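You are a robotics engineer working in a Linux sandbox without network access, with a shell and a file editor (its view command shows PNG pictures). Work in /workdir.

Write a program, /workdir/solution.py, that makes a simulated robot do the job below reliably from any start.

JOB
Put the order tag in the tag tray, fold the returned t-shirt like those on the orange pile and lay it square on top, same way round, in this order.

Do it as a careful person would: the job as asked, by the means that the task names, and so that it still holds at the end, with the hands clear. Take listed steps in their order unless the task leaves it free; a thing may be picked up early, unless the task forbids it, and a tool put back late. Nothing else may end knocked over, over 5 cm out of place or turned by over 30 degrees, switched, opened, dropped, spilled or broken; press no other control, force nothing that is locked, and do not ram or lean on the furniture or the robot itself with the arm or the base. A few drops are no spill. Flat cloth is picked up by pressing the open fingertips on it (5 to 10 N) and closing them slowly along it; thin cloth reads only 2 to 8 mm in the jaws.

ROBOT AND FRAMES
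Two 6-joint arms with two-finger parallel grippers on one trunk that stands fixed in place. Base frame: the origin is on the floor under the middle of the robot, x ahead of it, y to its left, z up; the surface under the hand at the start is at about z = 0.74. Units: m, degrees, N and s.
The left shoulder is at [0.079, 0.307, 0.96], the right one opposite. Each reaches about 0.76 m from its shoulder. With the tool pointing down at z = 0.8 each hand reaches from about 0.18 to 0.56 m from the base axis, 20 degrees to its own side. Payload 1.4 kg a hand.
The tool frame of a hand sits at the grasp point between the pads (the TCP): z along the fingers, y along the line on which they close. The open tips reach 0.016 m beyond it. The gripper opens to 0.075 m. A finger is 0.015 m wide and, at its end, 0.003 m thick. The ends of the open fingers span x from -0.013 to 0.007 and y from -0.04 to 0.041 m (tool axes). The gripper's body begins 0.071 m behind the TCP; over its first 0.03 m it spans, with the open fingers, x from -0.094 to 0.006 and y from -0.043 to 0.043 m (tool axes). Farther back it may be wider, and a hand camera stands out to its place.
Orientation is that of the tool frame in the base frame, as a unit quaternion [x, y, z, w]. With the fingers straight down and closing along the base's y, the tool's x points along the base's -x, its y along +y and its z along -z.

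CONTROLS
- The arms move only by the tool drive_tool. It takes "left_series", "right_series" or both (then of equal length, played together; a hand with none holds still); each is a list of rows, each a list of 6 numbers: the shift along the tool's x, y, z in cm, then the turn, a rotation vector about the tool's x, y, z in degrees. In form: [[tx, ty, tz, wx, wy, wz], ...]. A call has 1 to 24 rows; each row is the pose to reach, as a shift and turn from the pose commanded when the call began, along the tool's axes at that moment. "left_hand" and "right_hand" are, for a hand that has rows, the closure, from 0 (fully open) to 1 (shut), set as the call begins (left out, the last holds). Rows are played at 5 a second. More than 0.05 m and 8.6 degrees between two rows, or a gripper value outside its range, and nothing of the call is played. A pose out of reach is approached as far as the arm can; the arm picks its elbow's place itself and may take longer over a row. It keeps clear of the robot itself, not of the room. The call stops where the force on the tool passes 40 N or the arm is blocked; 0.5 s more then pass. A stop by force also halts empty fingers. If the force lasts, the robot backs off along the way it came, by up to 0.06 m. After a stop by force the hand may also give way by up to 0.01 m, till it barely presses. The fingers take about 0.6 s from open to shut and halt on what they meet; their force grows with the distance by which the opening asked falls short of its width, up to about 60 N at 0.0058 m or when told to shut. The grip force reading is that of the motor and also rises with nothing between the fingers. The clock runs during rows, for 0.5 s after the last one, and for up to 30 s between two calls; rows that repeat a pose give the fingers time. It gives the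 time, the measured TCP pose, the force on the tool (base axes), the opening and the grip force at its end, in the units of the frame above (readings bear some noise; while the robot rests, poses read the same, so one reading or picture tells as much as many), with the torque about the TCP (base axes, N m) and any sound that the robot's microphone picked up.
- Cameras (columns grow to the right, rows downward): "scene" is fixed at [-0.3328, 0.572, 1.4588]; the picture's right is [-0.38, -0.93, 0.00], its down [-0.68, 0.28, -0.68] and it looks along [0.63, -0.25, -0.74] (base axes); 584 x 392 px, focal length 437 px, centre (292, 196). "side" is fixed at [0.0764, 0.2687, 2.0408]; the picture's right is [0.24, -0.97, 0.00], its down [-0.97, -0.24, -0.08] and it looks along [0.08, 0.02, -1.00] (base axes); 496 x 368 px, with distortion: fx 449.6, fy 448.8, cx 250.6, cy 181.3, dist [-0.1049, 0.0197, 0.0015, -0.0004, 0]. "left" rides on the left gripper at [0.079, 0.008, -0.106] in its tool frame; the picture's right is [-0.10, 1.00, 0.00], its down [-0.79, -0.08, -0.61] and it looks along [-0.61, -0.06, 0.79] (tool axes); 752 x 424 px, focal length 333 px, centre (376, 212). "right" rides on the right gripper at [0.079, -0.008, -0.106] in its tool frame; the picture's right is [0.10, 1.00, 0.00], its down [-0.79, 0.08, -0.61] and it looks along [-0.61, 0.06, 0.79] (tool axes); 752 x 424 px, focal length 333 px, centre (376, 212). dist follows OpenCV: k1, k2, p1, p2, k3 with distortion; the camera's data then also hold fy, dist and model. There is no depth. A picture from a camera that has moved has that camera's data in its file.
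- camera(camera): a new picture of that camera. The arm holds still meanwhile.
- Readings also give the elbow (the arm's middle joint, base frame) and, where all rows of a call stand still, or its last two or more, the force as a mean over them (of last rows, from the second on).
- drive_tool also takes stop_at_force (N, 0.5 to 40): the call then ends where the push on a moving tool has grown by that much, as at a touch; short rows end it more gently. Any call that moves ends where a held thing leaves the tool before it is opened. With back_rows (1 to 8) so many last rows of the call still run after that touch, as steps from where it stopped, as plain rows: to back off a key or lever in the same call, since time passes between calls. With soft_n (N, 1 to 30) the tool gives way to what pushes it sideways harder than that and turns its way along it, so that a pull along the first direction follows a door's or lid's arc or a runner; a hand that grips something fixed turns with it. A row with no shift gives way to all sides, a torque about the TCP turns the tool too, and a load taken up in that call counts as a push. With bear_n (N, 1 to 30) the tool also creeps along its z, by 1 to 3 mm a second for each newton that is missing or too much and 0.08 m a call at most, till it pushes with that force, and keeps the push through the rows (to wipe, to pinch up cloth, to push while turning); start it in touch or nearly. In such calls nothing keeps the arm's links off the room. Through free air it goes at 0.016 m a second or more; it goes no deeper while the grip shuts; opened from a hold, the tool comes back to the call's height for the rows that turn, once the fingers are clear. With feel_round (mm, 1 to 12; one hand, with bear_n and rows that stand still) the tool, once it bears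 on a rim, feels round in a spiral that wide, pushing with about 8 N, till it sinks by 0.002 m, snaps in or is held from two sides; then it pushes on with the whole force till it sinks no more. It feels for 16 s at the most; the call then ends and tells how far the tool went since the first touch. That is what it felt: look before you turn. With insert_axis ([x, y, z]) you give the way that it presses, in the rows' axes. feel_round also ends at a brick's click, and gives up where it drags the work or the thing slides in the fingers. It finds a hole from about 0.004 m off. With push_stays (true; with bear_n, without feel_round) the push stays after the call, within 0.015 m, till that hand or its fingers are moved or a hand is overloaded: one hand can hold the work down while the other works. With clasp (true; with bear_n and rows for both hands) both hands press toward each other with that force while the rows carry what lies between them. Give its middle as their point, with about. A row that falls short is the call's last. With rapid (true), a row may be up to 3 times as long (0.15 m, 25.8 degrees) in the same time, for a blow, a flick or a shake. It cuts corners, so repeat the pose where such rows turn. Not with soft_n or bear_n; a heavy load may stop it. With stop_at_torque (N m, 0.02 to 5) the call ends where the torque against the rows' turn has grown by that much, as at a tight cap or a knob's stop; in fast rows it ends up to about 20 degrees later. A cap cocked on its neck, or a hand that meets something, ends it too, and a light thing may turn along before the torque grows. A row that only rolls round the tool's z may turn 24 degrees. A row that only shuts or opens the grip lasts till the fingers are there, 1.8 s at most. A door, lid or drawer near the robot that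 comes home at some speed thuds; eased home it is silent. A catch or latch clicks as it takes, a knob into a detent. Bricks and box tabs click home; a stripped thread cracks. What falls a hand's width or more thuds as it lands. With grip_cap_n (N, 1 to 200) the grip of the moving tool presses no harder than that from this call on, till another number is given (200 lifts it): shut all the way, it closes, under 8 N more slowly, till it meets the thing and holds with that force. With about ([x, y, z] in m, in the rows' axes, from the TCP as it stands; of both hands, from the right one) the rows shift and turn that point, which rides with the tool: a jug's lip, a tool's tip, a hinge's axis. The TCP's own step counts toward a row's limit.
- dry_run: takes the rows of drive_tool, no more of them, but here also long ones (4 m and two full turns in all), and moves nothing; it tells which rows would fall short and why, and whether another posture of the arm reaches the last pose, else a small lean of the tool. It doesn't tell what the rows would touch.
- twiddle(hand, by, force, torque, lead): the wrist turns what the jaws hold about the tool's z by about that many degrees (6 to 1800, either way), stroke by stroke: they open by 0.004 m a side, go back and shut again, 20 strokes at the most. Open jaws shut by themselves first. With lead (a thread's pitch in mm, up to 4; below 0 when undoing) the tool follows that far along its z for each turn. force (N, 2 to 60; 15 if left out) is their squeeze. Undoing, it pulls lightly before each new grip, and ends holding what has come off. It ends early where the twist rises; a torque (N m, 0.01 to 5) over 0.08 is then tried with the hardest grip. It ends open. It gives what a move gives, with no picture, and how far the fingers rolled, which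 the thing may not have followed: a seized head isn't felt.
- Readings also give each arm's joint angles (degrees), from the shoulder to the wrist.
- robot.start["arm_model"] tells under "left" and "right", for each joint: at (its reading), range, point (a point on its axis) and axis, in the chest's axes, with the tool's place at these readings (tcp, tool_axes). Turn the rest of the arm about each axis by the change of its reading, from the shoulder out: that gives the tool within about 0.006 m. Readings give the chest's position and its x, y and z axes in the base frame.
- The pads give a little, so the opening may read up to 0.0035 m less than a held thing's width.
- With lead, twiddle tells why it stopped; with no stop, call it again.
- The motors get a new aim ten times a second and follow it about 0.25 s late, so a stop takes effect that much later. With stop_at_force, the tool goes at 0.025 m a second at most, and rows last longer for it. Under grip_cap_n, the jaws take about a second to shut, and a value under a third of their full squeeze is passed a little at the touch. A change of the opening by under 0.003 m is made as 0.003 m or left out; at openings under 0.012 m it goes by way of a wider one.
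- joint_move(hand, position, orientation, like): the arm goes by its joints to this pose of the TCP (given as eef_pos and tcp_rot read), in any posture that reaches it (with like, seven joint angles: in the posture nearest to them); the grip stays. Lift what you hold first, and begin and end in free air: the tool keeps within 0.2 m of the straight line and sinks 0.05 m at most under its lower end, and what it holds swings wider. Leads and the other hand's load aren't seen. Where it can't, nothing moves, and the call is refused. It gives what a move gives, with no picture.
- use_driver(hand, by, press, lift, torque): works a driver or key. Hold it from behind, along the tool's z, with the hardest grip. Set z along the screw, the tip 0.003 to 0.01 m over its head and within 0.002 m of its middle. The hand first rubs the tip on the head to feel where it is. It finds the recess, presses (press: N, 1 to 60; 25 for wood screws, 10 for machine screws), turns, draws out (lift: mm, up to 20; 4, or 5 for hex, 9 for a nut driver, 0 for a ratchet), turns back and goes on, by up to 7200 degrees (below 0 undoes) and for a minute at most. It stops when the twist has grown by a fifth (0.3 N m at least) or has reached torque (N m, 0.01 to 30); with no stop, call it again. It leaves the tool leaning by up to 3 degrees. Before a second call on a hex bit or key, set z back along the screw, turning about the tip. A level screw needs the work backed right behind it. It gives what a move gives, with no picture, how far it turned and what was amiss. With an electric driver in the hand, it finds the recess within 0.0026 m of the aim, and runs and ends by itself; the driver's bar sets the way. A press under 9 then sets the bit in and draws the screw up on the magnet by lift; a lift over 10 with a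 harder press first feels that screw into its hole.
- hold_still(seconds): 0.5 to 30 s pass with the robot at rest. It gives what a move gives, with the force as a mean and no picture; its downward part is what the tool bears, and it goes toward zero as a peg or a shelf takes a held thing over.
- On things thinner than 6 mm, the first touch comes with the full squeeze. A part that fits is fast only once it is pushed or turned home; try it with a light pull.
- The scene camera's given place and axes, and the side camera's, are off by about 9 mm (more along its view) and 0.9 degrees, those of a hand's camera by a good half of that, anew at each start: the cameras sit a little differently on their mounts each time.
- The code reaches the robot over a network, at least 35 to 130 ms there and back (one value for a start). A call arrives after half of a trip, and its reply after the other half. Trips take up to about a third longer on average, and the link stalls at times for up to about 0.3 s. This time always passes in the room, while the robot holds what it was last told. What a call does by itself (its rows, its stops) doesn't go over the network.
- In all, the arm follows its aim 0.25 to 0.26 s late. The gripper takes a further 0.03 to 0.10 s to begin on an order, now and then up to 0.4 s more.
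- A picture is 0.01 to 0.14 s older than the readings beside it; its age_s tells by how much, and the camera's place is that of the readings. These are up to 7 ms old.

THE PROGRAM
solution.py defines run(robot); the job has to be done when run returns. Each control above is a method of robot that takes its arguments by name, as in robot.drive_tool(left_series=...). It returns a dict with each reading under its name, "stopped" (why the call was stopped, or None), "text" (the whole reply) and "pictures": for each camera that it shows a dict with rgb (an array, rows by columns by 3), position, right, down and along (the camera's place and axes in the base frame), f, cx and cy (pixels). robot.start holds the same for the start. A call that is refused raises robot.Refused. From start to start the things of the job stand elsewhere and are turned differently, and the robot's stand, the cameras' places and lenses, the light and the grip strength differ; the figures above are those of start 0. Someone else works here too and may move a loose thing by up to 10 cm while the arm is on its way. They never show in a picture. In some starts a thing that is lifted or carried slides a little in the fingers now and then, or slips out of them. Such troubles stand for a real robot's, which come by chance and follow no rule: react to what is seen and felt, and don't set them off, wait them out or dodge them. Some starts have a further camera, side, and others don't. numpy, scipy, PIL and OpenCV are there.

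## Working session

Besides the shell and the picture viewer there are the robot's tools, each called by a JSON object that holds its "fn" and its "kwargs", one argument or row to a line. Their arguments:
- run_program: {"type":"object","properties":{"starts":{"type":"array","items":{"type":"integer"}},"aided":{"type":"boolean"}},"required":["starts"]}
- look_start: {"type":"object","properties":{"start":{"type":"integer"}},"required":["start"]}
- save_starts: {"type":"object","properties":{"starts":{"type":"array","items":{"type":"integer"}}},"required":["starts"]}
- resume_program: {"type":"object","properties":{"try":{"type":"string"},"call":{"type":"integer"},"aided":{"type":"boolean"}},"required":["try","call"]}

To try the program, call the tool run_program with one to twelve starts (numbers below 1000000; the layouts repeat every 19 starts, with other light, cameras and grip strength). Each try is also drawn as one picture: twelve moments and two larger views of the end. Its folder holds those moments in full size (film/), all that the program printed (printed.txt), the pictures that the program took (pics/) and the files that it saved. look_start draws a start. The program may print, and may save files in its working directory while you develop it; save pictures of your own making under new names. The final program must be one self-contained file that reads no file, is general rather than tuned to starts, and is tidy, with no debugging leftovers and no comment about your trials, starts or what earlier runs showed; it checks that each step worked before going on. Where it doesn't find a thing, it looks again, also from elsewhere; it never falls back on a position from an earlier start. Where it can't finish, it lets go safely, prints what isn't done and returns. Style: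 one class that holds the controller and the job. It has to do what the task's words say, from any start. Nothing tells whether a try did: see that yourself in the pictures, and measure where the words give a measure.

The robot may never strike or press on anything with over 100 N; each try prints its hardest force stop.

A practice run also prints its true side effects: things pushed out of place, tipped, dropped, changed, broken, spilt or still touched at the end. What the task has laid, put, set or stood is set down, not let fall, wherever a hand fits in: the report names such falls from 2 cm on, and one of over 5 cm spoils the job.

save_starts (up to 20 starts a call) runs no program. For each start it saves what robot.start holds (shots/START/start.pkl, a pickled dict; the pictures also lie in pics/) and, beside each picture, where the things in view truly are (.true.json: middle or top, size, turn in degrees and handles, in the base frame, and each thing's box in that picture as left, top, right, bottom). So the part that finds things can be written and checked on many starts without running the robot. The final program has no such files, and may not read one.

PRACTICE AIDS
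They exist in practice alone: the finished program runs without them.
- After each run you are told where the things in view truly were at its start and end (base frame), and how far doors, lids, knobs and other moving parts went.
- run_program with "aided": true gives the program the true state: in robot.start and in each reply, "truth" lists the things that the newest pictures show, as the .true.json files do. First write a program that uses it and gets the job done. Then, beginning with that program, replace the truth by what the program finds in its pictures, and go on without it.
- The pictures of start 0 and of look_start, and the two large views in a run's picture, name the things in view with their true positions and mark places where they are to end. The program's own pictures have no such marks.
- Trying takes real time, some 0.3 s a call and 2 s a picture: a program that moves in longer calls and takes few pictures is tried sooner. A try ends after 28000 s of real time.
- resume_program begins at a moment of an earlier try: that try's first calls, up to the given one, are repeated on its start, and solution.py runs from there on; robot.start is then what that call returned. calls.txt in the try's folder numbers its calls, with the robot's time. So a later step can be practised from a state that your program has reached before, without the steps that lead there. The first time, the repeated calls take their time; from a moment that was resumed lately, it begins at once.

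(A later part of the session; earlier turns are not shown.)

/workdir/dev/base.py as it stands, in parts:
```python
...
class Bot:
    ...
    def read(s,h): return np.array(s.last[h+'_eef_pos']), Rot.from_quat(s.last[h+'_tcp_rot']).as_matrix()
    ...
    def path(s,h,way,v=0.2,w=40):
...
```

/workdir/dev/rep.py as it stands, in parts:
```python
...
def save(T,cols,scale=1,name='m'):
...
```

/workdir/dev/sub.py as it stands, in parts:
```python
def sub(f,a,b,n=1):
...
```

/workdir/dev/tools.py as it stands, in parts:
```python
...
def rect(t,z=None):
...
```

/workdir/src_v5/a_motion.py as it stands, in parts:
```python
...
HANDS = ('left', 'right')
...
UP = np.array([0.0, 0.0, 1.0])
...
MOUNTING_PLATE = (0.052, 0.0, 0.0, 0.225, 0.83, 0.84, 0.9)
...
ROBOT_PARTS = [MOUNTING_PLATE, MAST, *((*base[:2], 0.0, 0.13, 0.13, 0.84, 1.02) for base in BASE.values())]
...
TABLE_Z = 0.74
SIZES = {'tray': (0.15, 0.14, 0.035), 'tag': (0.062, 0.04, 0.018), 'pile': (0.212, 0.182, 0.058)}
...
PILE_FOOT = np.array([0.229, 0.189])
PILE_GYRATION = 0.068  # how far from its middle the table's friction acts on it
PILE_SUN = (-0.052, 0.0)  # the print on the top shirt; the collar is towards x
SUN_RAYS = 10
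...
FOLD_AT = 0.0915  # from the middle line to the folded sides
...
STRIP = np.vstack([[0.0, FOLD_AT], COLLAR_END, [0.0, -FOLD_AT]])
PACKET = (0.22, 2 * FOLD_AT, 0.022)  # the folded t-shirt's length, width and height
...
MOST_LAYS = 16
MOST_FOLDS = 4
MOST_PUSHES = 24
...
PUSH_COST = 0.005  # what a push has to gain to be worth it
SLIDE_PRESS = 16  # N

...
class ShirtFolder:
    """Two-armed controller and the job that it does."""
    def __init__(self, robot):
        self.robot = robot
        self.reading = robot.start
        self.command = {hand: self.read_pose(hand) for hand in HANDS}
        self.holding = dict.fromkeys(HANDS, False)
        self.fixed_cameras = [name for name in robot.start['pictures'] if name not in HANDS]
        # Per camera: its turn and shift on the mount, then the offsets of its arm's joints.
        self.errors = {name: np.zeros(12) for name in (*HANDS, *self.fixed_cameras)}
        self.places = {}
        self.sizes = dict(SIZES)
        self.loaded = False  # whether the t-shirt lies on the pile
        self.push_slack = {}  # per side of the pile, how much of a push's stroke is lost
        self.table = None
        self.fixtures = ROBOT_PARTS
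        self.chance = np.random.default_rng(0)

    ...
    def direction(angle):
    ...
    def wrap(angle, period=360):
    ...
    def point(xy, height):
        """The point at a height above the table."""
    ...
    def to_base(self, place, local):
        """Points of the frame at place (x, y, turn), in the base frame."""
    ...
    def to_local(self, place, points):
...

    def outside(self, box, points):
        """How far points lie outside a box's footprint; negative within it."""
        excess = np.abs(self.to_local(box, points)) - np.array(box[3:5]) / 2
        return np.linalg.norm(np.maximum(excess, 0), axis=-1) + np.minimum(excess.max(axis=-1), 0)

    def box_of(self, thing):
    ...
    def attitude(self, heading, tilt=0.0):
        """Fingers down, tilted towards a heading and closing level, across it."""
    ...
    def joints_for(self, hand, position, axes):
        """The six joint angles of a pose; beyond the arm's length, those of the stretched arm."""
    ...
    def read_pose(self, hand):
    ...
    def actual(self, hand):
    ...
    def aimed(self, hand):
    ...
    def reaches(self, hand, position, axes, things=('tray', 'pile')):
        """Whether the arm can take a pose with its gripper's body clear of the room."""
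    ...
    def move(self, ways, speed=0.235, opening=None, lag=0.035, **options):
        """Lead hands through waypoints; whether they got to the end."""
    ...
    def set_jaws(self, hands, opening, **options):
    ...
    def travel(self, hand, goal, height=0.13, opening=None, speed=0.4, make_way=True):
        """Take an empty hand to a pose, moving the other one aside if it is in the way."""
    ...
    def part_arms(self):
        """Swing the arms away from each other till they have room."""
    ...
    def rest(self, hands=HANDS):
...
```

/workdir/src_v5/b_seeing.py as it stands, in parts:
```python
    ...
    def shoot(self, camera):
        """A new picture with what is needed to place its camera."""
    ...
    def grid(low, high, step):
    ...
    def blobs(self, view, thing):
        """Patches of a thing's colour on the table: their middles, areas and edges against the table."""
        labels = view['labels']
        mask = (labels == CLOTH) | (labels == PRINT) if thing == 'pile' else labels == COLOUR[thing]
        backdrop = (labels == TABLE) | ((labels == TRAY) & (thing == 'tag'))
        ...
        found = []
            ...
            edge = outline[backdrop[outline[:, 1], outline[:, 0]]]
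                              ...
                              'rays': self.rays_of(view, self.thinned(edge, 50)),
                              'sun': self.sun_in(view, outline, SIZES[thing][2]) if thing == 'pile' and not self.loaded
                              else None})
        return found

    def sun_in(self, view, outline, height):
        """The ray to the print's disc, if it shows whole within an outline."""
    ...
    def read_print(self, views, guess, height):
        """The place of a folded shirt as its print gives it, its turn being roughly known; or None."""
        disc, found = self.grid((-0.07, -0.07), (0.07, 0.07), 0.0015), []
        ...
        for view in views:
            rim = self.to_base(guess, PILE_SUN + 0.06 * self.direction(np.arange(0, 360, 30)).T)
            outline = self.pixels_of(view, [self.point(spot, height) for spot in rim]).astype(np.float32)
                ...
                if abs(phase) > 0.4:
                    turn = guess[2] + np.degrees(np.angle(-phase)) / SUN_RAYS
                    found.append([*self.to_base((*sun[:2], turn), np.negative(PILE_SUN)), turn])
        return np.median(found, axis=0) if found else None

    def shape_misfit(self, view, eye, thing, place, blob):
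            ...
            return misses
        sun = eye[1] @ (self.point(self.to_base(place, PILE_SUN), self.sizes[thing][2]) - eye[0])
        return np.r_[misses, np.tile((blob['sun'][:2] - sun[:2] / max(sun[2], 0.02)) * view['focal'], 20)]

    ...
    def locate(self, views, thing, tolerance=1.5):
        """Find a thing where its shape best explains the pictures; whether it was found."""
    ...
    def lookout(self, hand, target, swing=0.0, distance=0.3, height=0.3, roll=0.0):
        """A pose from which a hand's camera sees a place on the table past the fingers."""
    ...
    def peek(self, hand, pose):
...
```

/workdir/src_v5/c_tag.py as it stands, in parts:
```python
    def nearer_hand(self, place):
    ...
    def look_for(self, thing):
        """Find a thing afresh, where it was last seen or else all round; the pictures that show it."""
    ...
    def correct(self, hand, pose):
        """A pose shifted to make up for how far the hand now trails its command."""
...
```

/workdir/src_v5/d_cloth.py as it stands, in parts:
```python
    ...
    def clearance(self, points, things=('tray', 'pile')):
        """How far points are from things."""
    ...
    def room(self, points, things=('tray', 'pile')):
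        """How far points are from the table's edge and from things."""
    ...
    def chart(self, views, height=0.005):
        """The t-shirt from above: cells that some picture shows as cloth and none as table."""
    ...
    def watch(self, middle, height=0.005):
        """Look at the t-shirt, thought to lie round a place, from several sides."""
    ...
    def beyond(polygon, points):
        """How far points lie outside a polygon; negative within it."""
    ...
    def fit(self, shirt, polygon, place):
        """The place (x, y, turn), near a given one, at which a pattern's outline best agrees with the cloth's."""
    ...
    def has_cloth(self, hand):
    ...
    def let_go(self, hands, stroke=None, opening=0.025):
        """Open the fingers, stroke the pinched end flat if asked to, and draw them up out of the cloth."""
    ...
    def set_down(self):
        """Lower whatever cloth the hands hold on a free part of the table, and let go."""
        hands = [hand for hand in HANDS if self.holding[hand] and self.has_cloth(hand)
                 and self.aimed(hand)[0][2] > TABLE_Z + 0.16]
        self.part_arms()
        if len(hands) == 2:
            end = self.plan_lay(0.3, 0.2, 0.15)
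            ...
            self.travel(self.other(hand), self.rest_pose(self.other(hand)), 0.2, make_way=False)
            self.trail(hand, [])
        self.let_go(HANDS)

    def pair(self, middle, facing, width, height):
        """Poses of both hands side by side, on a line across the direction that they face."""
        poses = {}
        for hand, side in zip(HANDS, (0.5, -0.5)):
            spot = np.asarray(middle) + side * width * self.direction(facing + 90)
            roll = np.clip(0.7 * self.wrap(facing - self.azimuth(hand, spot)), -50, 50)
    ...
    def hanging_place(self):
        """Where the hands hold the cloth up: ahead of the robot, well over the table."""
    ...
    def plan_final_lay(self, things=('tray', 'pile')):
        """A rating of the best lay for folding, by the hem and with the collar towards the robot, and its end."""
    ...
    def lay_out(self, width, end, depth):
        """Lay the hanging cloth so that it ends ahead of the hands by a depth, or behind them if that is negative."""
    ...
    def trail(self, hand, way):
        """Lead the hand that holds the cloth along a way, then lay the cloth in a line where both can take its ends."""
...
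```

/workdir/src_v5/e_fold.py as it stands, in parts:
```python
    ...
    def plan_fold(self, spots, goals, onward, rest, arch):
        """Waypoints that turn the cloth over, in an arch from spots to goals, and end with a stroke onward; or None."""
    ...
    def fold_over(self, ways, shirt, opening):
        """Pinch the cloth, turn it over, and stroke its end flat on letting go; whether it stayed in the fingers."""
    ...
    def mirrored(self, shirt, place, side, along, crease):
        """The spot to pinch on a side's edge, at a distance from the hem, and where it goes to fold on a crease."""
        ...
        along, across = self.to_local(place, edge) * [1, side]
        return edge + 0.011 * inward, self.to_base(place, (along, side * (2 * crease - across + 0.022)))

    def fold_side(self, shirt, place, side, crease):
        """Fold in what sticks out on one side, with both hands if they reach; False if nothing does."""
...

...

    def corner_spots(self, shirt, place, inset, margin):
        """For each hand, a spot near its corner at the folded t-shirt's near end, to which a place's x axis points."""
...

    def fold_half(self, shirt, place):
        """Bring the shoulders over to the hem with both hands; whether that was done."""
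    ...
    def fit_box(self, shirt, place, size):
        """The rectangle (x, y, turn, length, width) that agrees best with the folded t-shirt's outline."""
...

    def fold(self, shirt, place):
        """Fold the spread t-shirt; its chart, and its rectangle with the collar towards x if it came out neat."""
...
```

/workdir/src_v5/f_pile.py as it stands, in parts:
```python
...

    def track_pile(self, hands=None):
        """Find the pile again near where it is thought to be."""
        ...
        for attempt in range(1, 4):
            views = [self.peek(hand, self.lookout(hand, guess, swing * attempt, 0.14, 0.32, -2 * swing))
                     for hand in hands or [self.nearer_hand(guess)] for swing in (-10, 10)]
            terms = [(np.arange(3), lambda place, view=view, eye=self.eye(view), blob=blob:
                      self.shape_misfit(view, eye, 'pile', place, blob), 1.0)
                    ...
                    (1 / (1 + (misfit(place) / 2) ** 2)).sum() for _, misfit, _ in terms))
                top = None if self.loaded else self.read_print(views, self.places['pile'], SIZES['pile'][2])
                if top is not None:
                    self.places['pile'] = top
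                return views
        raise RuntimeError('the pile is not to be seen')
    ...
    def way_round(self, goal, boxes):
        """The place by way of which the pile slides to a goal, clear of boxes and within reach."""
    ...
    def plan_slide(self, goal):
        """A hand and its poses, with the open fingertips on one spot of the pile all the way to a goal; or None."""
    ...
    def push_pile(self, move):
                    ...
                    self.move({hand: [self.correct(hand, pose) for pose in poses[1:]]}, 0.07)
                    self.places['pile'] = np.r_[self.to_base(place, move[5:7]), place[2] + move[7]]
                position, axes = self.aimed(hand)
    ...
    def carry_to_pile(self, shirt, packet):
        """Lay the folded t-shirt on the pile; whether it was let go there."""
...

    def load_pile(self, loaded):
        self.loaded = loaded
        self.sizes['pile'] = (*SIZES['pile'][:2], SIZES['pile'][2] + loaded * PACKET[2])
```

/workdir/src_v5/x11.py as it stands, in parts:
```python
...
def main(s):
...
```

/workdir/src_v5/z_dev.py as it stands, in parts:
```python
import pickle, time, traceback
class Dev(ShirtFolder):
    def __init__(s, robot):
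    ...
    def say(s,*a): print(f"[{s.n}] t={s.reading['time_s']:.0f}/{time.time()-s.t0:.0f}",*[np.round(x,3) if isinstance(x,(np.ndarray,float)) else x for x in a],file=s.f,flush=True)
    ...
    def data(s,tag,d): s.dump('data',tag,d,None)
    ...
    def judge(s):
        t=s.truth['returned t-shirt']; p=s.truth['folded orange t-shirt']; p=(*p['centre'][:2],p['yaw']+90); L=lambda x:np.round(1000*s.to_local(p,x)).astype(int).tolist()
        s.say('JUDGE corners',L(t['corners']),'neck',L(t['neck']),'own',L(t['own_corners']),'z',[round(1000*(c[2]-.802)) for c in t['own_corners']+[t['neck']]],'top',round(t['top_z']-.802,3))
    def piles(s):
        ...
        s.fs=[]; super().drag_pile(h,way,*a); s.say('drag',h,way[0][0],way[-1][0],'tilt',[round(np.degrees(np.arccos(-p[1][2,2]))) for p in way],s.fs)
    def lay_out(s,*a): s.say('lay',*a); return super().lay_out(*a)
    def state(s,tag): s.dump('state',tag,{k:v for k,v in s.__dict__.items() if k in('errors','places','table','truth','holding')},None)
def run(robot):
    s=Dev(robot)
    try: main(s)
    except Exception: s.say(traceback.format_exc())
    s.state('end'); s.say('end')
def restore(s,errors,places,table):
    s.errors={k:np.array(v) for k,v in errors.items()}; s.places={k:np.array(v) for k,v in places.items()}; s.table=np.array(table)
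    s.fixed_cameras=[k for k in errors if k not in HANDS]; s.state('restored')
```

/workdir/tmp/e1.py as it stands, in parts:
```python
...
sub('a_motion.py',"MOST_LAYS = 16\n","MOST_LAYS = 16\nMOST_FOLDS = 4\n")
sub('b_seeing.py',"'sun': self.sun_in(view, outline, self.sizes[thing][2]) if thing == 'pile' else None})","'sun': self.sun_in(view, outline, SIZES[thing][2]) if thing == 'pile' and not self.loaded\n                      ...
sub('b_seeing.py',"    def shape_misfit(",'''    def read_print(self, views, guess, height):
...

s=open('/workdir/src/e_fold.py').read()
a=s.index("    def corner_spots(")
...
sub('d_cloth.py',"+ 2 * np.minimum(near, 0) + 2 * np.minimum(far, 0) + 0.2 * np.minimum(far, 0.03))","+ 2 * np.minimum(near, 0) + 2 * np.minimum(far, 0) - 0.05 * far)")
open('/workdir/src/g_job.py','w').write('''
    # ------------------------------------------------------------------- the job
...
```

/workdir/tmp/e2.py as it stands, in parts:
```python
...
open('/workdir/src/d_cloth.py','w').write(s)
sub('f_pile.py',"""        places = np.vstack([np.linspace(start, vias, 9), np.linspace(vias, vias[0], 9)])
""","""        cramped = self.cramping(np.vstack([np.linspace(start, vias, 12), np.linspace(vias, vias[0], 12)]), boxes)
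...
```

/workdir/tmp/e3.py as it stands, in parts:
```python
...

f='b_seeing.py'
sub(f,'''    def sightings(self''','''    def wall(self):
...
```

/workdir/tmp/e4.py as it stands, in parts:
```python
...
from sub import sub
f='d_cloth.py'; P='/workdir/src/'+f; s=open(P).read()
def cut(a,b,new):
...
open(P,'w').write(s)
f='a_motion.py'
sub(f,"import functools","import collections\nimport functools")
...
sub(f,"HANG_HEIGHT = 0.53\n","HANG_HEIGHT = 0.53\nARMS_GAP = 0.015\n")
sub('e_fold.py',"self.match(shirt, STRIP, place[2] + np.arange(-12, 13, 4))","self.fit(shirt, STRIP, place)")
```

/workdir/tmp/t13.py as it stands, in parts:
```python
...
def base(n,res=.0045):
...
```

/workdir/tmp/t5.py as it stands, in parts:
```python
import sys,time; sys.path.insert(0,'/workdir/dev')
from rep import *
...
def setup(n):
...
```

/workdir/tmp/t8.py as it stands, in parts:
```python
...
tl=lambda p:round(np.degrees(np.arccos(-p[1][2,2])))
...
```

View /workdir/tmp/m.png

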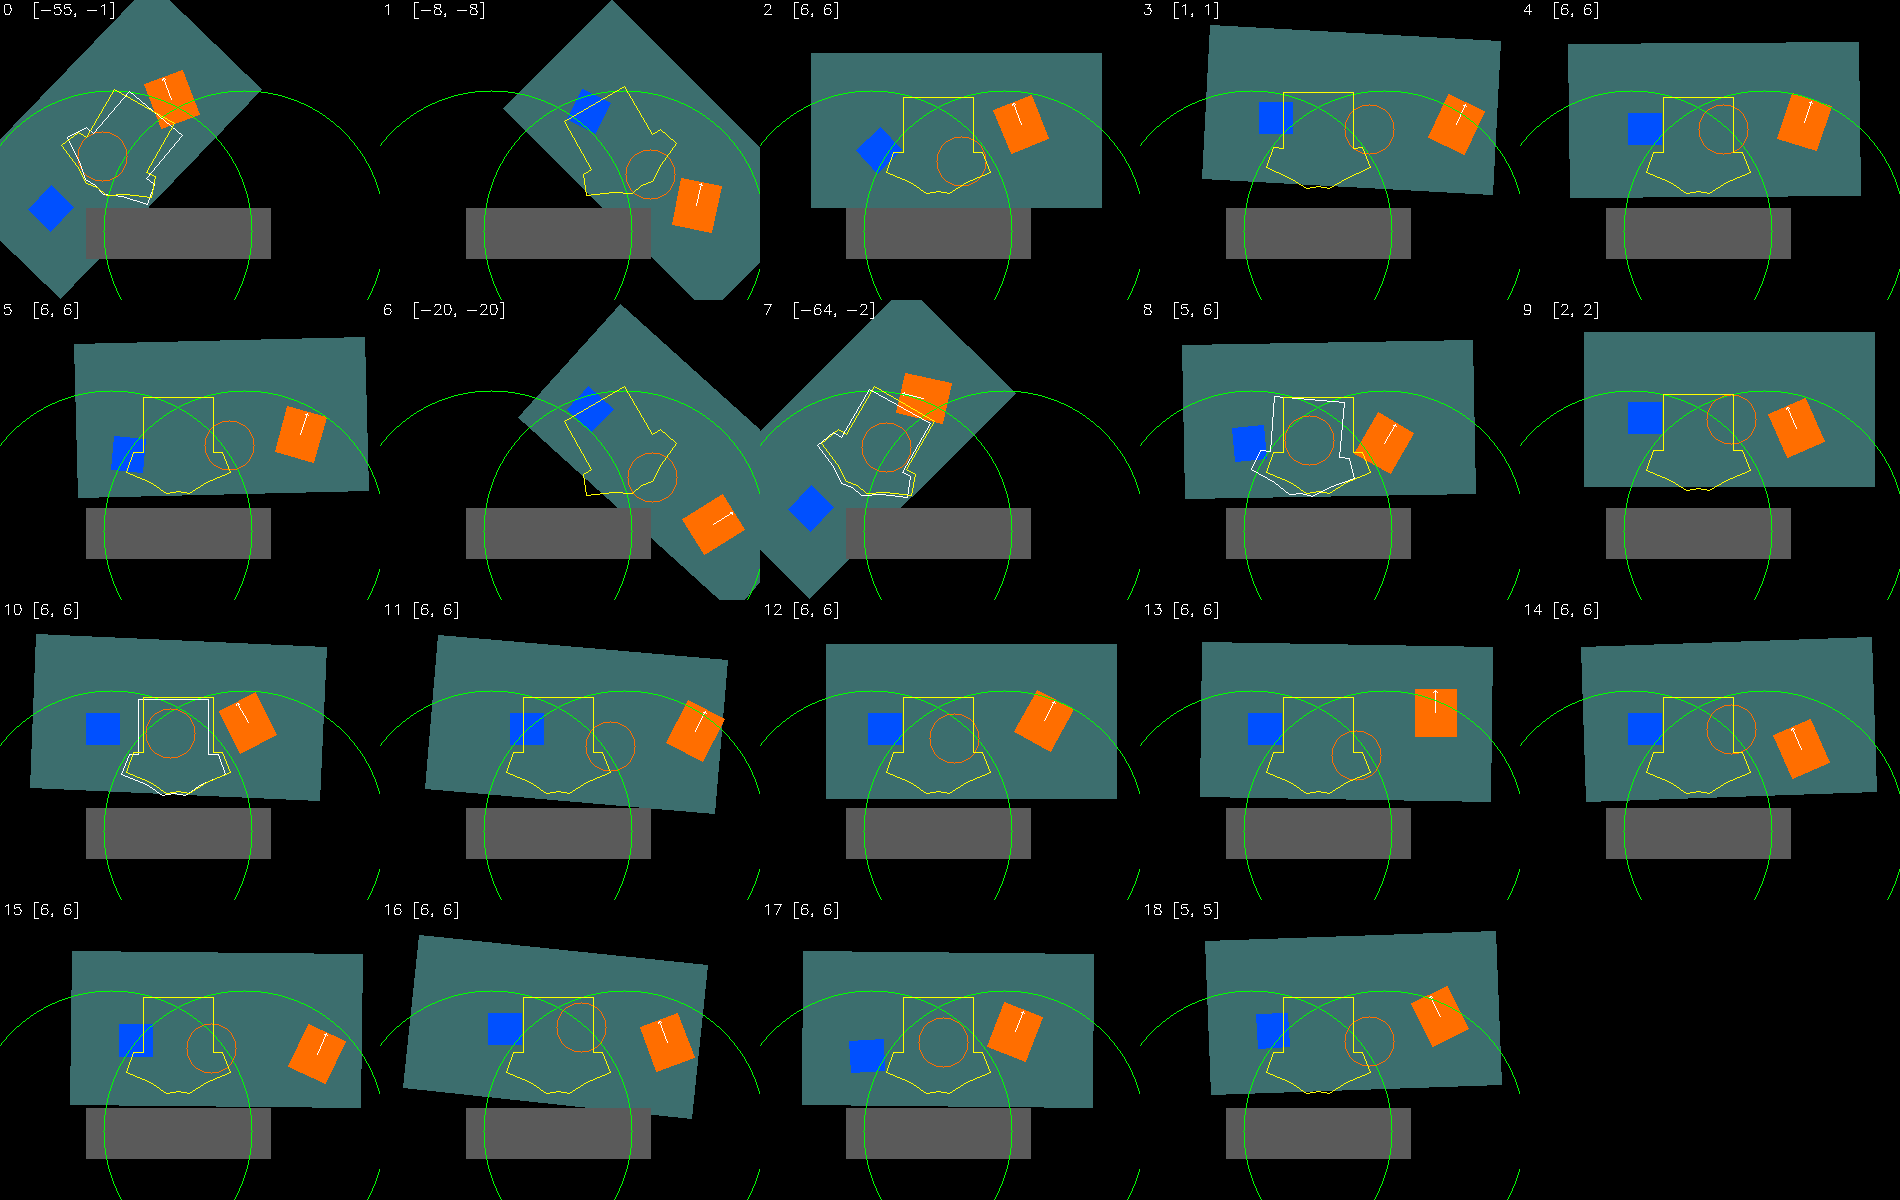

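```bash
cd /workdir/dev && cat > ../tmp/p1.py <<'EOF'
import sys; sys.path.insert(0,'/workdir/dev')
from sub import sub
sub('a_motion.py',"""        self.loaded = False  # whether the t-shirt lies on the pile
""","""        self.sun = np.array(PILE_SUN)  # the place of the topmost print, in the pile's frame
        self.homes = {}  # where the things stood that have been moved aside
""")
sub('a_motion.py',"PILE_SUN = (-0.052, 0.0)  #","PILE_SUN = (-0.052, 0.0, 0.0)  #")
sub('a_motion.py',"SLIDE_PRESS = 16","SLIDE_PRESS = 20")
sub('a_motion.py',"""    def outside(self, box, points):""","""    def place_in(self, place, local):
        \"\"\"A place given in the frame at another place, in the base frame.\"\"\"
        return np.r_[self.to_base(place, local[:2]), place[2] + local[2]]

    def outside(self, box, points):""")
sub('b_seeing.py',"""self.sun_in(view, outline, SIZES[thing][2]) if thing == 'pile' and not self.loaded
                              else None})""","""self.sun_in(view, outline, self.sizes[thing][2]) if thing == 'pile' else None})""")
sub('b_seeing.py','''"""The place of a folded shirt as its print gives it, its turn being roughly known; or None."""''','''"""The place and turn of the print on a folded shirt, both being roughly known; or None."""''')
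sub('b_seeing.py',"rim = self.to_base(guess, PILE_SUN + 0.06 * self.direction(np.arange(0, 360, 30)).T)","rim = guess[:2] + 0.06 * self.direction(np.arange(0, 360, 30)).T")
sub('b_seeing.py',"""                    turn = guess[2] + np.degrees(np.angle(-phase)) / SUN_RAYS
                    found.append([*self.to_base((*sun[:2], turn), np.negative(PILE_SUN)), turn])
""","""                    found.append([*sun[:2], guess[2] + np.degrees(np.angle(-phase)) / SUN_RAYS])
""")
sub('b_seeing.py',"self.to_base(place, PILE_SUN)","self.to_base(place, self.sun[:2])")
sub('f_pile.py',"""    def track_pile(self, hands=None):""","""    def view_pile(self, hands, spread=1):
        pile = self.places['pile']
        return [self.peek(hand, self.lookout(hand, pile, swing * spread, 0.14, 0.32, -2 * swing))
                for hand in hands or [self.nearer_hand(pile)] for swing in (-10, 10)]

    def track_pile(self, hands=None):""")
sub('f_pile.py',"""            views = [self.peek(hand, self.lookout(hand, guess, swing * attempt, 0.14, 0.32, -2 * swing))
                     for hand in hands or [self.nearer_hand(guess)] for swing in (-10, 10)]
""","""            views = self.view_pile(hands, attempt)
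""")
sub('f_pile.py',"""                top = None if self.loaded else self.read_print(views, self.places['pile'], SIZES['pile'][2])
                if top is not None:
                    self.places['pile'] = top
""","""                sun = self.read_print(views, self.place_in(self.places['pile'], self.sun), self.sizes['pile'][2])
                if sun is not None:
                    turn = sun[2] - self.sun[2]
                    self.places['pile'] = np.r_[self.to_base((*sun[:2], turn), -self.sun[:2]), turn]
""")
sub('f_pile.py',"self.places['pile'] = np.r_[self.to_base(place, move[5:7]), place[2] + move[7]]","self.places['pile'] = self.place_in(place, move[5:])")
sub('f_pile.py',"""    def load_pile(self, loaded):
        self.loaded = loaded
        self.sizes['pile'] = (*SIZES['pile'][:2], SIZES['pile'][2] + loaded * PACKET[2])""",
'''    def inspect_pile(self):
        """Note the t-shirt's print on the pile, to track the pile by; whether the t-shirt lies square."""
        pile, height = self.places['pile'], SIZES['pile'][2] + PACKET[2]
        self.sizes['pile'] = (*SIZES['pile'][:2], height)
        sun = self.read_print(self.view_pile(HANDS), self.place_in(pile, PILE_SUN), height)
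        if sun is None:
            return False
        self.sun = np.r_[self.to_local(pile, sun), self.wrap(sun[2] - pile[2])]
        return np.linalg.norm((self.sun - PILE_SUN)[:2]) < 0.03 and abs(self.sun[2]) < 12''')
# folds
sub('e_fold.py',"side * (2 * crease - across + 0.022)","side * (2 * crease - across + 0.014)")
s=open('/workdir/src/e_fold.py').read()
a=s.index("    def fold_side(self"); z=s.index("    def corner_spots")
s=s[:a]+'''    def flaps(self, shirt, place, side, crease):
        """The hem's end and the sleeve, as far as they stick out on a side: for each, the moves that would fold it in."""
        along, across = (self.to_local(place, shirt['points']) * [1, side]).T
        hem, found = np.percentile(along, 0.5), []
        if across[along < hem + 0.06].max() > crease + 0.022:
            found.append([self.mirrored(shirt, place, side, hem + inset, crease - 0.004) for inset in (0.025, 0.045, 0.07)])
        along, across = along[along > hem + 0.06], across[along > hem + 0.06]
        if across.max() > crease + 0.022:
            widest = along[across > across.max() - 0.03].mean()
            found.append([self.mirrored(shirt, place, side, max(widest - inset, hem + 0.03), crease) for inset in (0, 0.02, 0.04)])
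        return found

    def fold_flaps(self, shirt, flaps, onward):
        """Fold in a side's flaps, both at once if the hands reach them; False if they reach none."""
        choices = [dict(zip(hands, (move, flaps[1][0]))) for move in flaps[0] for hands in (HANDS, HANDS[::-1])
                   if len(flaps) == 2]
        choices += [{hand: move} for flap in flaps for move in flap
                    for hand in sorted(HANDS, key=lambda hand: self.radius(hand, move[0]))]
        for choice in choices:
            ways = self.plan_fold(*({hand: move[part] for hand, move in choice.items()} for part in (0, 1)),
                                  onward, 0.014, 0.42)
            if ways:
                self.fold_over(ways, shirt, 0.028)
                return True
        return False

    def fold_sides(self, shirt, place):
        """Fold in both sides till only a strip is left; its chart."""
        crease = FOLD_AT
        for side in (1, -1):
            for attempt in itertools.count():
                flaps = self.flaps(shirt, place, side, crease)
                if not flaps:
                    break
                if attempt == 4 or not self.fold_flaps(shirt, flaps, place[2] - 90 * side):
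                    raise RuntimeError('a side of the t-shirt is not folded in')
                shirt = self.watch(shirt['middle'])
            folded = np.percentile(side * self.to_local(place, shirt['points'])[:, 1], 98)
            crease = FOLD_AT + np.clip(FOLD_AT - folded, -0.008, 0.008)
        return shirt

'''+s[z:]
a=s.index("    def fold(self")
s=s[:a]+'''    def is_neat(self, shirt, packet):
        """Whether the folded t-shirt is a rectangle of the pile's size."""
        return (np.abs(packet[3:5] - PACKET[:2]).max() < 0.035
                and np.percentile(self.outside(packet, shirt['outline']), 98) < 0.02)

    def fold(self, shirt, place):
        """Fold the spread t-shirt; its chart, and its rectangle with the collar towards x."""
        shirt = self.fold_sides(shirt, place)
        for _ in range(3):
            place = self.fit(shirt, STRIP, place)
            if np.percentile(np.abs(self.beyond(STRIP, self.to_local(place, shirt['outline']))), 80) > 0.025:
                break
            self.fold_half(shirt, place)
            shirt = self.watch(self.to_base(place, (0.08, 0)), 0.012)
            packet = self.fit_box(shirt, (0, 0, self.wrap(place[2] + 180)), PACKET)
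            if self.is_neat(shirt, packet):
                return shirt, packet
        raise RuntimeError('the t-shirt is not folded neatly')
'''
open('/workdir/src/e_fold.py','w').write(s)
sub('d_cloth.py','''        """Lower whatever cloth the hands hold on a free part of the table, and let go."""
        hands = [hand for hand in HANDS if self.holding[hand] and self.has_cloth(hand)
                 and self.aimed(hand)[0][2] > TABLE_Z + 0.16]
        self.part_arms()
''','''        """Lower whatever the hands hold, hanging cloth on a free part of the table, and let go."""
        full = [hand for hand in HANDS if self.holding[hand] and self.has_cloth(hand)]
        hands = [hand for hand in full if self.aimed(hand)[0][2] > TABLE_Z + 0.16]
        if hands:
            self.part_arms()
''')
sub('d_cloth.py','''            self.trail(hand, [])
        self.let_go(HANDS)
''','''            self.trail(hand, [])
        else:
            for hand in full:
                position, axes = self.aimed(hand)
                self.move({hand: [(self.point(position, min(position[2] - TABLE_Z, 0.025)), axes)]}, 0.1, stop_at_force=10)
        if any(self.holding.values()):
            self.let_go([hand for hand in HANDS if self.holding[hand]], opening=0.06)
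''')
open('/workdir/src/g_job.py','w').write('''
    # --------------------------------------------------------------- making room

    def plan_tray_slide(self, goal):
        """A hand and its poses astride one wall of the tray, where that is and at a goal; or None."""
        options = []
        for hand, side, along, tilt in itertools.product(HANDS, range(0, 360, 90), (90, -90), range(-24, 33, 8)):
            wall = self.direction(side) * (np.array(SIZES['tray'][:2]) / 2 - 0.002)
            poses = [(self.point(self.to_base(place, wall), 0.034), self.attitude(place[2] + side + along, tilt))
                     for place in (self.places['tray'], goal)]
            if all(self.reaches(hand, position + rise * UP, axes) for position, axes in poses for rise in (0, 0.04)):
                options.append((abs(tilt) + 2000 * max(0, 0.035 - self.clearance(poses[0][0], ['tag']))
                                + 0.1 * abs(self.joints_for(hand, *poses[0])[5]), hand, poses))
        return min(options, key=lambda option: option[0])[1:] if options else None

    def slide_tray(self, goal):
        """Take the tray by a wall and slide it to a place; whether it is now there."""
        for _ in range(6):
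            self.locate(self.look_for('tray'), 'tag')
            tray = self.places['tray']
            turn = self.wrap(goal[2] - tray[2], 90)
            if np.linalg.norm(goal[:2] - tray[:2]) < 0.018 and abs(turn) < 10:
                return True
            plan = self.plan_tray_slide(np.r_[goal[:2], tray[2] + turn])
            if plan is None:
                break
            hand, (first, last) = plan
            self.travel(hand, (first[0] + 0.04 * UP, first[1]), 0.1, 0.04)
            if self.locate([self.shoot(hand)], 'tray') and np.linalg.norm(self.places['tray'][:2] - tray[:2]) > 0.015:
                continue
            self.holding[hand] = True
            if self.move({hand: [self.correct(hand, first)]}, 0.08):
                self.set_jaws([hand], 0.0, grip_cap_n=25)
                self.move({hand: [self.correct(hand, last)]}, 0.08)
                self.places['tray'] = tray + np.r_[(self.actual(hand)[0] - first[0])[:2], turn]
            self.let_go([hand], opening=0.03)
        return False

    def parking_place(self, thing, end):
        """The place within a hand's reach where a thing is most out of the way of a lay with this end."""
        place, size = self.places[thing], self.sizes[thing][0] / 2
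        spots = np.vstack([place[:2], self.grid((-0.1, -0.9), (0.8, 0.9), 0.02).reshape(-1, 2)])
        lay = (*self.to_base(end, (-0.17, 0)), end[2], 0.53, 0.5)
        radius = np.minimum(*(self.radius(hand, spots) for hand in HANDS))
        fits = np.minimum.reduce([self.room(spots, {'tray', 'pile'} - {thing}) - size - 0.02, 0.54 - radius, radius - 0.25,
                                  self.outside(MOUNTING_PLATE, spots) - size - 0.05]) > 0
        score = np.minimum(self.outside(lay, spots) - size, 0.1) - 0.05 * np.linalg.norm(spots - place[:2], axis=1)
        score[1:] -= 0.03 + ~fits[1:]
        return np.r_[spots[score.argmax()], place[2]]

    def make_room(self):
        """Move the tray, and the pile if need be, away from where both hands work best."""
        self.look_for('tray')
        self.look_for('pile')
        (beside, end), (without, free_end) = self.plan_final_lay(['pile']), self.plan_final_lay([])
        crowded = without > beside + 0.02
        goal = self.parking_place('tray', free_end if crowded else end)
        if (goal != self.places['tray']).any():
            self.homes.setdefault('tray', self.places['tray'])
            self.slide_tray(goal)
        if crowded:
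            self.track_pile()
            self.homes.setdefault('pile', self.places['pile'])
            heap = self.watch(self.hanging_place())['outline']
            self.slide_pile(self.parking_place('pile', free_end),
                            [(*(heap.max(axis=0) + heap.min(axis=0)) / 2, 0.0, *np.ptp(heap, axis=0)), self.box_of('tray')])

    # ------------------------------------------------------------------- the job

    def fold_and_pile(self):
        """Spread and fold the t-shirt, slide the pile before it and draw it up on that."""
        self.make_room()
        shirt, packet = self.fold(*self.spread(self.watch(self.hanging_place())))
        self.track_pile()
        self.homes.setdefault('pile', self.places['pile'])
        before = self.place_in(packet, (-packet[3] / 2 - PILE_FOOT[0] / 2 - 0.035, 0, 0))
        if not self.slide_pile(before, [packet, self.box_of('tray')]):
            raise RuntimeError('the pile does not come within reach of both hands')
        self.track_pile(HANDS)
        if not self.carry_to_pile(shirt, packet):
            raise RuntimeError('the t-shirt is not on the pile')
        self.inspect_pile()

    def put_pile_back(self):
        if 'pile' in self.homes:
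            self.track_pile()
            if not self.push_home(self.homes['pile']):
                raise RuntimeError('the pile is not back in its place')

    def put_tray_back(self):
        if 'tray' in self.homes and not self.slide_tray(self.homes['tray']):
            raise RuntimeError('the tray is not back in its place')

    def persist(self, step, tries):
        """Do a step; where it fails, let go, draw back and begin it anew. Whether it was done."""
        trouble = None
        for attempt in range(tries + 1):
            try:
                if trouble:
                    self.command = {hand: self.read_pose(hand) for hand in HANDS}
                    self.set_down()
                    self.rest()
                if attempt < tries:
                    step()
                    return True
            except (RuntimeError, self.robot.Refused) as error:
                trouble = error
        print(f'Not done: {step.__name__.replace("_", " ")} ({trouble}).')
        return False

    def work(self):
        """Do the job's steps in their order, put back what was moved aside, and draw the hands clear."""
        steps = [self.survey, self.put_tag_in_tray, self.fold_and_pile]
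        while steps and self.persist(steps[0], MOST_TRIES):
            steps.pop(0)
        for step in steps[1:]:
            print(f'Not begun: {step.__name__.replace("_", " ")}.')
        for step in (self.put_pile_back, self.put_tray_back, self.rest):
            self.persist(step, 2)
''')
open('/workdir/src/i_run.py','w').write('''

def run(robot):
    ShirtFolder(robot).work()
''')
sub('a_motion.py',"MOST_FOLDS = 4","MOST_TRIES = 5")
EOF
python ../tmp/p1.py && cd .. && python - <<'EOF'
s=open('/workdir/src/z_dev.py').read()
s=s.replace("    def lay_out(s,*a): s.say('lay',*a); return super().lay_out(*a)\n",'''    def lay_out(s,*a):
        s.say('lay',*a); s.lays+=1; return super().lay_out(*a)
    lays=0
    def plan_grasp(s,*a):
        if s.lays>=BUDGET: raise Budget()
        g=super().plan_grasp(*a); s.say('grasp',g and g[0]); return g
    def lift_and_stretch(s,*a):
        w=super().lift_and_stretch(*a); s.say('width',w); return w
    def fetch(s,*a): s.say('fetch'); s.lays+=1; return super().fetch(*a)
    def set_down(s): s.say('SETDOWN',s.holding); return super().set_down()
    def spread(s,*a):
        r=super().spread(*a); s.state('flat'); s.say('FLAT',r[1]); return r
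    def fold_sides(s,*a):
        r=super().fold_sides(*a); s.state('strip'); s.say('STRIP'); return r
    def is_neat(s,sh,pk):
        r=super().is_neat(sh,pk); sun=s.read_print(sh['views'],s.place_in(pk,PILE_SUN),0.02); s.state('packet')
        s.say('PACKET',r,pk,'out',np.percentile(s.outside(pk,sh['outline']),98),'sun',None if sun is None else np.r_[s.to_local(pk,sun),sun[2]-pk[2]]); return r
    def slide_tray(s,g):
        s.say('tray from',s.places['tray'],'to',g); r=super().slide_tray(g); t=s.truth.get('tag tray',{}); s.say('TRAY',r,s.places['tray'],t.get('centre'),t.get('yaw')); s.state('tray'); return r
    def slide_pile(s,g,*a):
        s.say('pile to',g); r=super().slide_pile(g,*a); s.say('SLID',r); s.state('slid'); return r
    def inspect_pile(s):
        r=super().inspect_pile(); s.say('INSPECT',r,s.sun); s.state('laid'); s.judge(); s.say(*s.piles()); return r
    def push_home(s,h):
        r=super().push_home(h); s.say('HOME',r,s.places['pile']-h); s.data('snap',[v['n'] for v in s.view_pile(None)]); s.judge(); return r
    def persist(s,step,tries):
        def logged():
            s.say('STEP',step.__name__)
            try: step()
            except Exception as e: s.say('FAILED',traceback.format_exc()[-700:] if not isinstance(e,RuntimeError) else repr(e)); raise
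            s.state(step.__name__)
        logged.__name__=step.__name__
        return super().persist(logged,tries)
''').replace("class Dev(","class Budget(Exception): pass\nBUDGET=10\nclass Dev(")
s=s.replace("        t=s.truth['returned t-shirt']; p=","        if 'returned t-shirt' not in s.truth: return\n        t=s.truth['returned t-shirt']; p=")
s=s.replace("s.fixed_cameras=[k for k in errors if k not in HANDS];","s.fixed_cameras=[k for k in errors if k not in HANDS]; s.fixtures=[*ROBOT_PARTS,s.wall()];")
s=s.replace("if k in('errors','places','table','truth','holding')","if k in('errors','places','table','truth','holding','homes','sun','sizes','fixtures')")
open('/workdir/src/z_dev.py','w').write(s)
open('/workdir/src/x11.py','w').write("def main(s): s.work()\n")
EOF
./mk.sh src/x11.py; cat > tmp/t17.py <<'EOF'
import sys; sys.path.insert(0,'/workdir/tmp')
from t13 import *
T=[]
for n in range(19):
    setup(n); im,px,rect=base(n); b.places['tag']=b.places['tray']+[0.01,0,20]; b.homes={}; b.look_for=b.track_pile=lambda *a:None; out=[]
    c=np.array(LY[n]['tr']['returned t-shirt']['centre'][:2]); b.watch=lambda *a:{'outline':c+0.13*b.direction(np.arange(0,360,10)).T}
    def st(g):
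        p=b.plan_tray_slide(g); out.append(p and (p[0],tl(p[1][0]))); b.places['tray']=g; cv2.polylines(im,[rect(b.box_of('tray'))],True,(255,200,0))
    def plan(g):
        r=M.ShirtFolder.plan_slide(b,g)
        if r: b.places['pile']=g.copy(); cv2.polylines(im,[rect(b.box_of('pile'))],True,(0,200,255))
        out.append(r and (r[0],np.round(g,2).tolist())); return r
    b.slide_tray=st; b.plan_slide=plan; b.drag_pile=lambda *a:None; t=time.time(); b.make_room()
    s,e=b.plan_final_lay(); cv2.polylines(im,[px(b.to_base(np.r_[b.to_base(e,(.015,0)),e[2]+180],M.SHIRT))],True,(255,255,255))
    print(n,out,round(1000*s),round(time.time()-t,1)); T.append(im)
save(T,5)
EOF
cd dev; OMP_NUM_THREADS=1 python ../tmp/t17.py
```

```text
0 [None] -55 1.3
1 [('right', 16)] -8 1.0
2 [('left', 0)] 6 1.1
3 [('left', 0)] 1 1.1
4 [('left', 0)] 6 1.1
5 [None] 6 1.1
6 [('right', 24)] -20 1.1
7 [None] -64 1.3
8 [('left', 0)] 5 1.1
9 [('left', 0)] 2 1.1
10 [('left', 0)] 6 1.1
11 [('left', 0)] 6 1.1
12 [('left', 0)] 6 1.1
13 [('left', 0)] 6 1.1
14 [('left', 0)] 6 1.1
15 [None] 6 1.1
16 [('left', 0)] 6 1.3
17 [('left', 0)] 6 1.1
18 [None] 5 1.1
```

View /workdir/tmp/m.png

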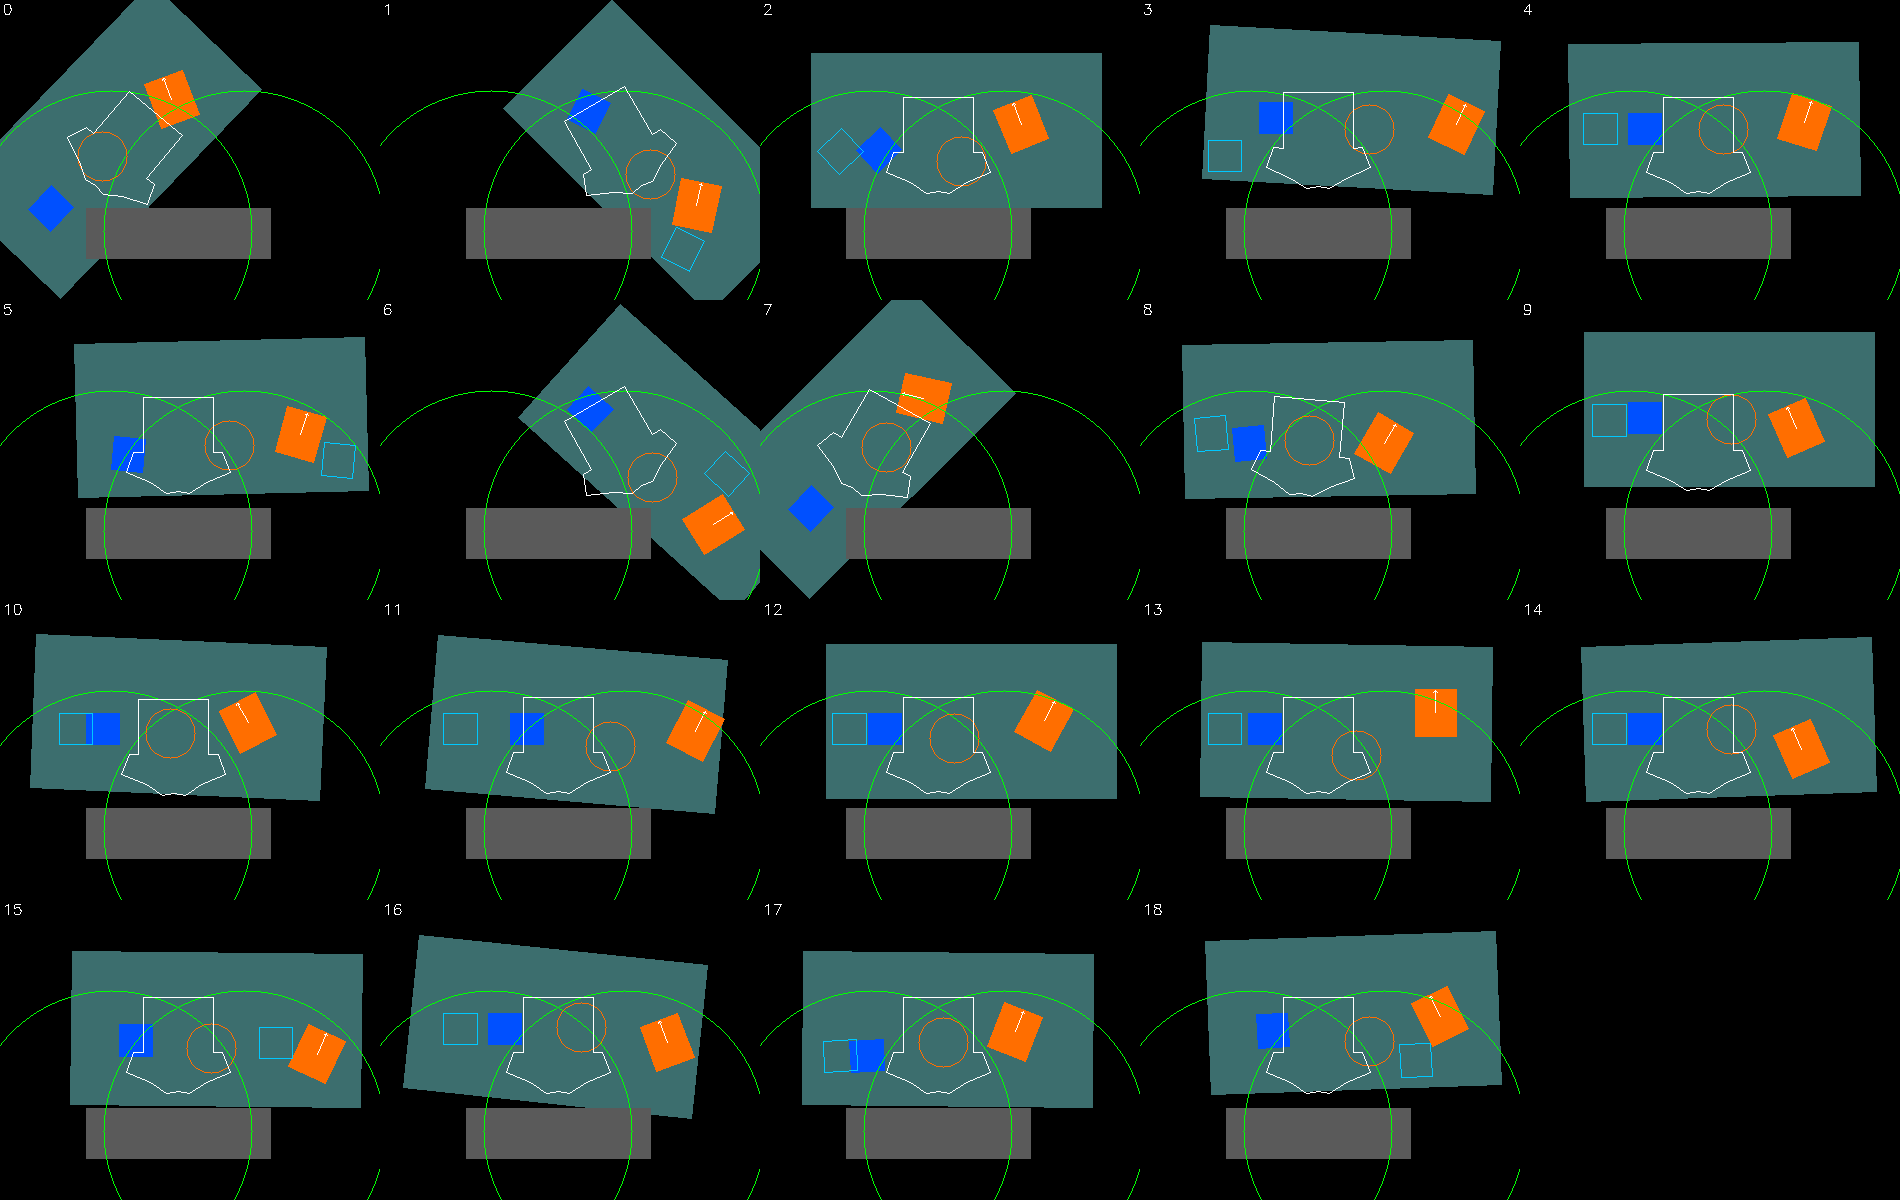

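```bash
cd /workdir/dev && cat > ../tmp/p1.py <<'EOF'
import sys; sys.path.insert(0,'/workdir/dev')
from sub import sub
sub('g_job.py',"""        radius = np.minimum(*(self.radius(hand, spots) for hand in HANDS))
        fits = np.minimum.reduce([self.room(spots, {'tray', 'pile'} - {thing}) - size - 0.02, 0.54 - radius, radius - 0.25,
                                  self.outside(MOUNTING_PLATE, spots) - size - 0.05]) > 0
        score = np.minimum(self.outside(lay, spots) - size, 0.1) - 0.05 * np.linalg.norm(spots - place[:2], axis=1)
        score[1:] -= 0.03 + ~fits[1:]
""","""        radius = self.radius(self.nearer_hand(place if thing == 'tray' else end), spots)
        fits = np.minimum.reduce([self.room(spots, ()) - size - 0.005, 0.55 - radius, radius - 0.25,
                                  self.clearance(spots, {'tray', 'pile'} - {thing}) - size - 0.1,
                                  self.outside(MOUNTING_PLATE, spots) - size - 0.05]) > 0
        score = np.minimum(self.outside(lay, spots) - size, 0.1) - 0.15 * np.linalg.norm(spots - place[:2], axis=1)
        score[1:] -= 0.02 + ~fits[1:]
""")
sub('f_pile.py',"""        for _ in range(6):
            miss = goal - self.places['pile']
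            if np.linalg.norm(miss[:2]) < 0.025 and abs(self.wrap(miss[2])) < 12:
                return True
            plan = self.plan_slide(self.way_round(goal, boxes))
""","""        for _ in range(9):
            start = self.places['pile']
            if np.linalg.norm(goal[:2] - start[:2]) < 0.025 and abs(self.wrap(goal[2] - start[2])) < 12:
                return True
            leg = self.way_round(goal, boxes) - start
            plan = next(filter(None, (self.plan_slide(start + shares * leg) for shares in (
                np.ones(3), np.array([1, 1, 0.4]), np.array([0.5, 0.5, 0.2]), np.array([0.25, 0.25, 0])))), None)
""")
EOF
python ../tmp/p1.py; ../mk.sh src/x11.py;  OMP_NUM_THREADS=1 python ../tmp/t17.py
```

```text
0 [] -55 1.3
1 [('right', 16)] -8 1.1
2 [('left', 0)] 6 1.1
3 [('left', 0)] 1 1.1
4 [('left', 0)] 6 1.1
5 [('left', 0)] 6 1.1
6 [('right', 24)] -20 1.1
7 [None, None, None, None] -64 1.8
8 [('left', 0)] 5 1.1
9 [('left', 0)] 2 1.1
10 [('left', 0)] 6 1.1
11 [('left', 0)] 6 1.1
12 [('left', 0)] 6 1.1
13 [('left', 0)] 6 1.1
14 [('left', 0)] 6 1.2
15 [('left', 0)] 6 1.2
16 [('left', 0)] 6 1.1
17 [('left', 0)] 6 1.2
18 [('left', 0)] 5 1.1
```

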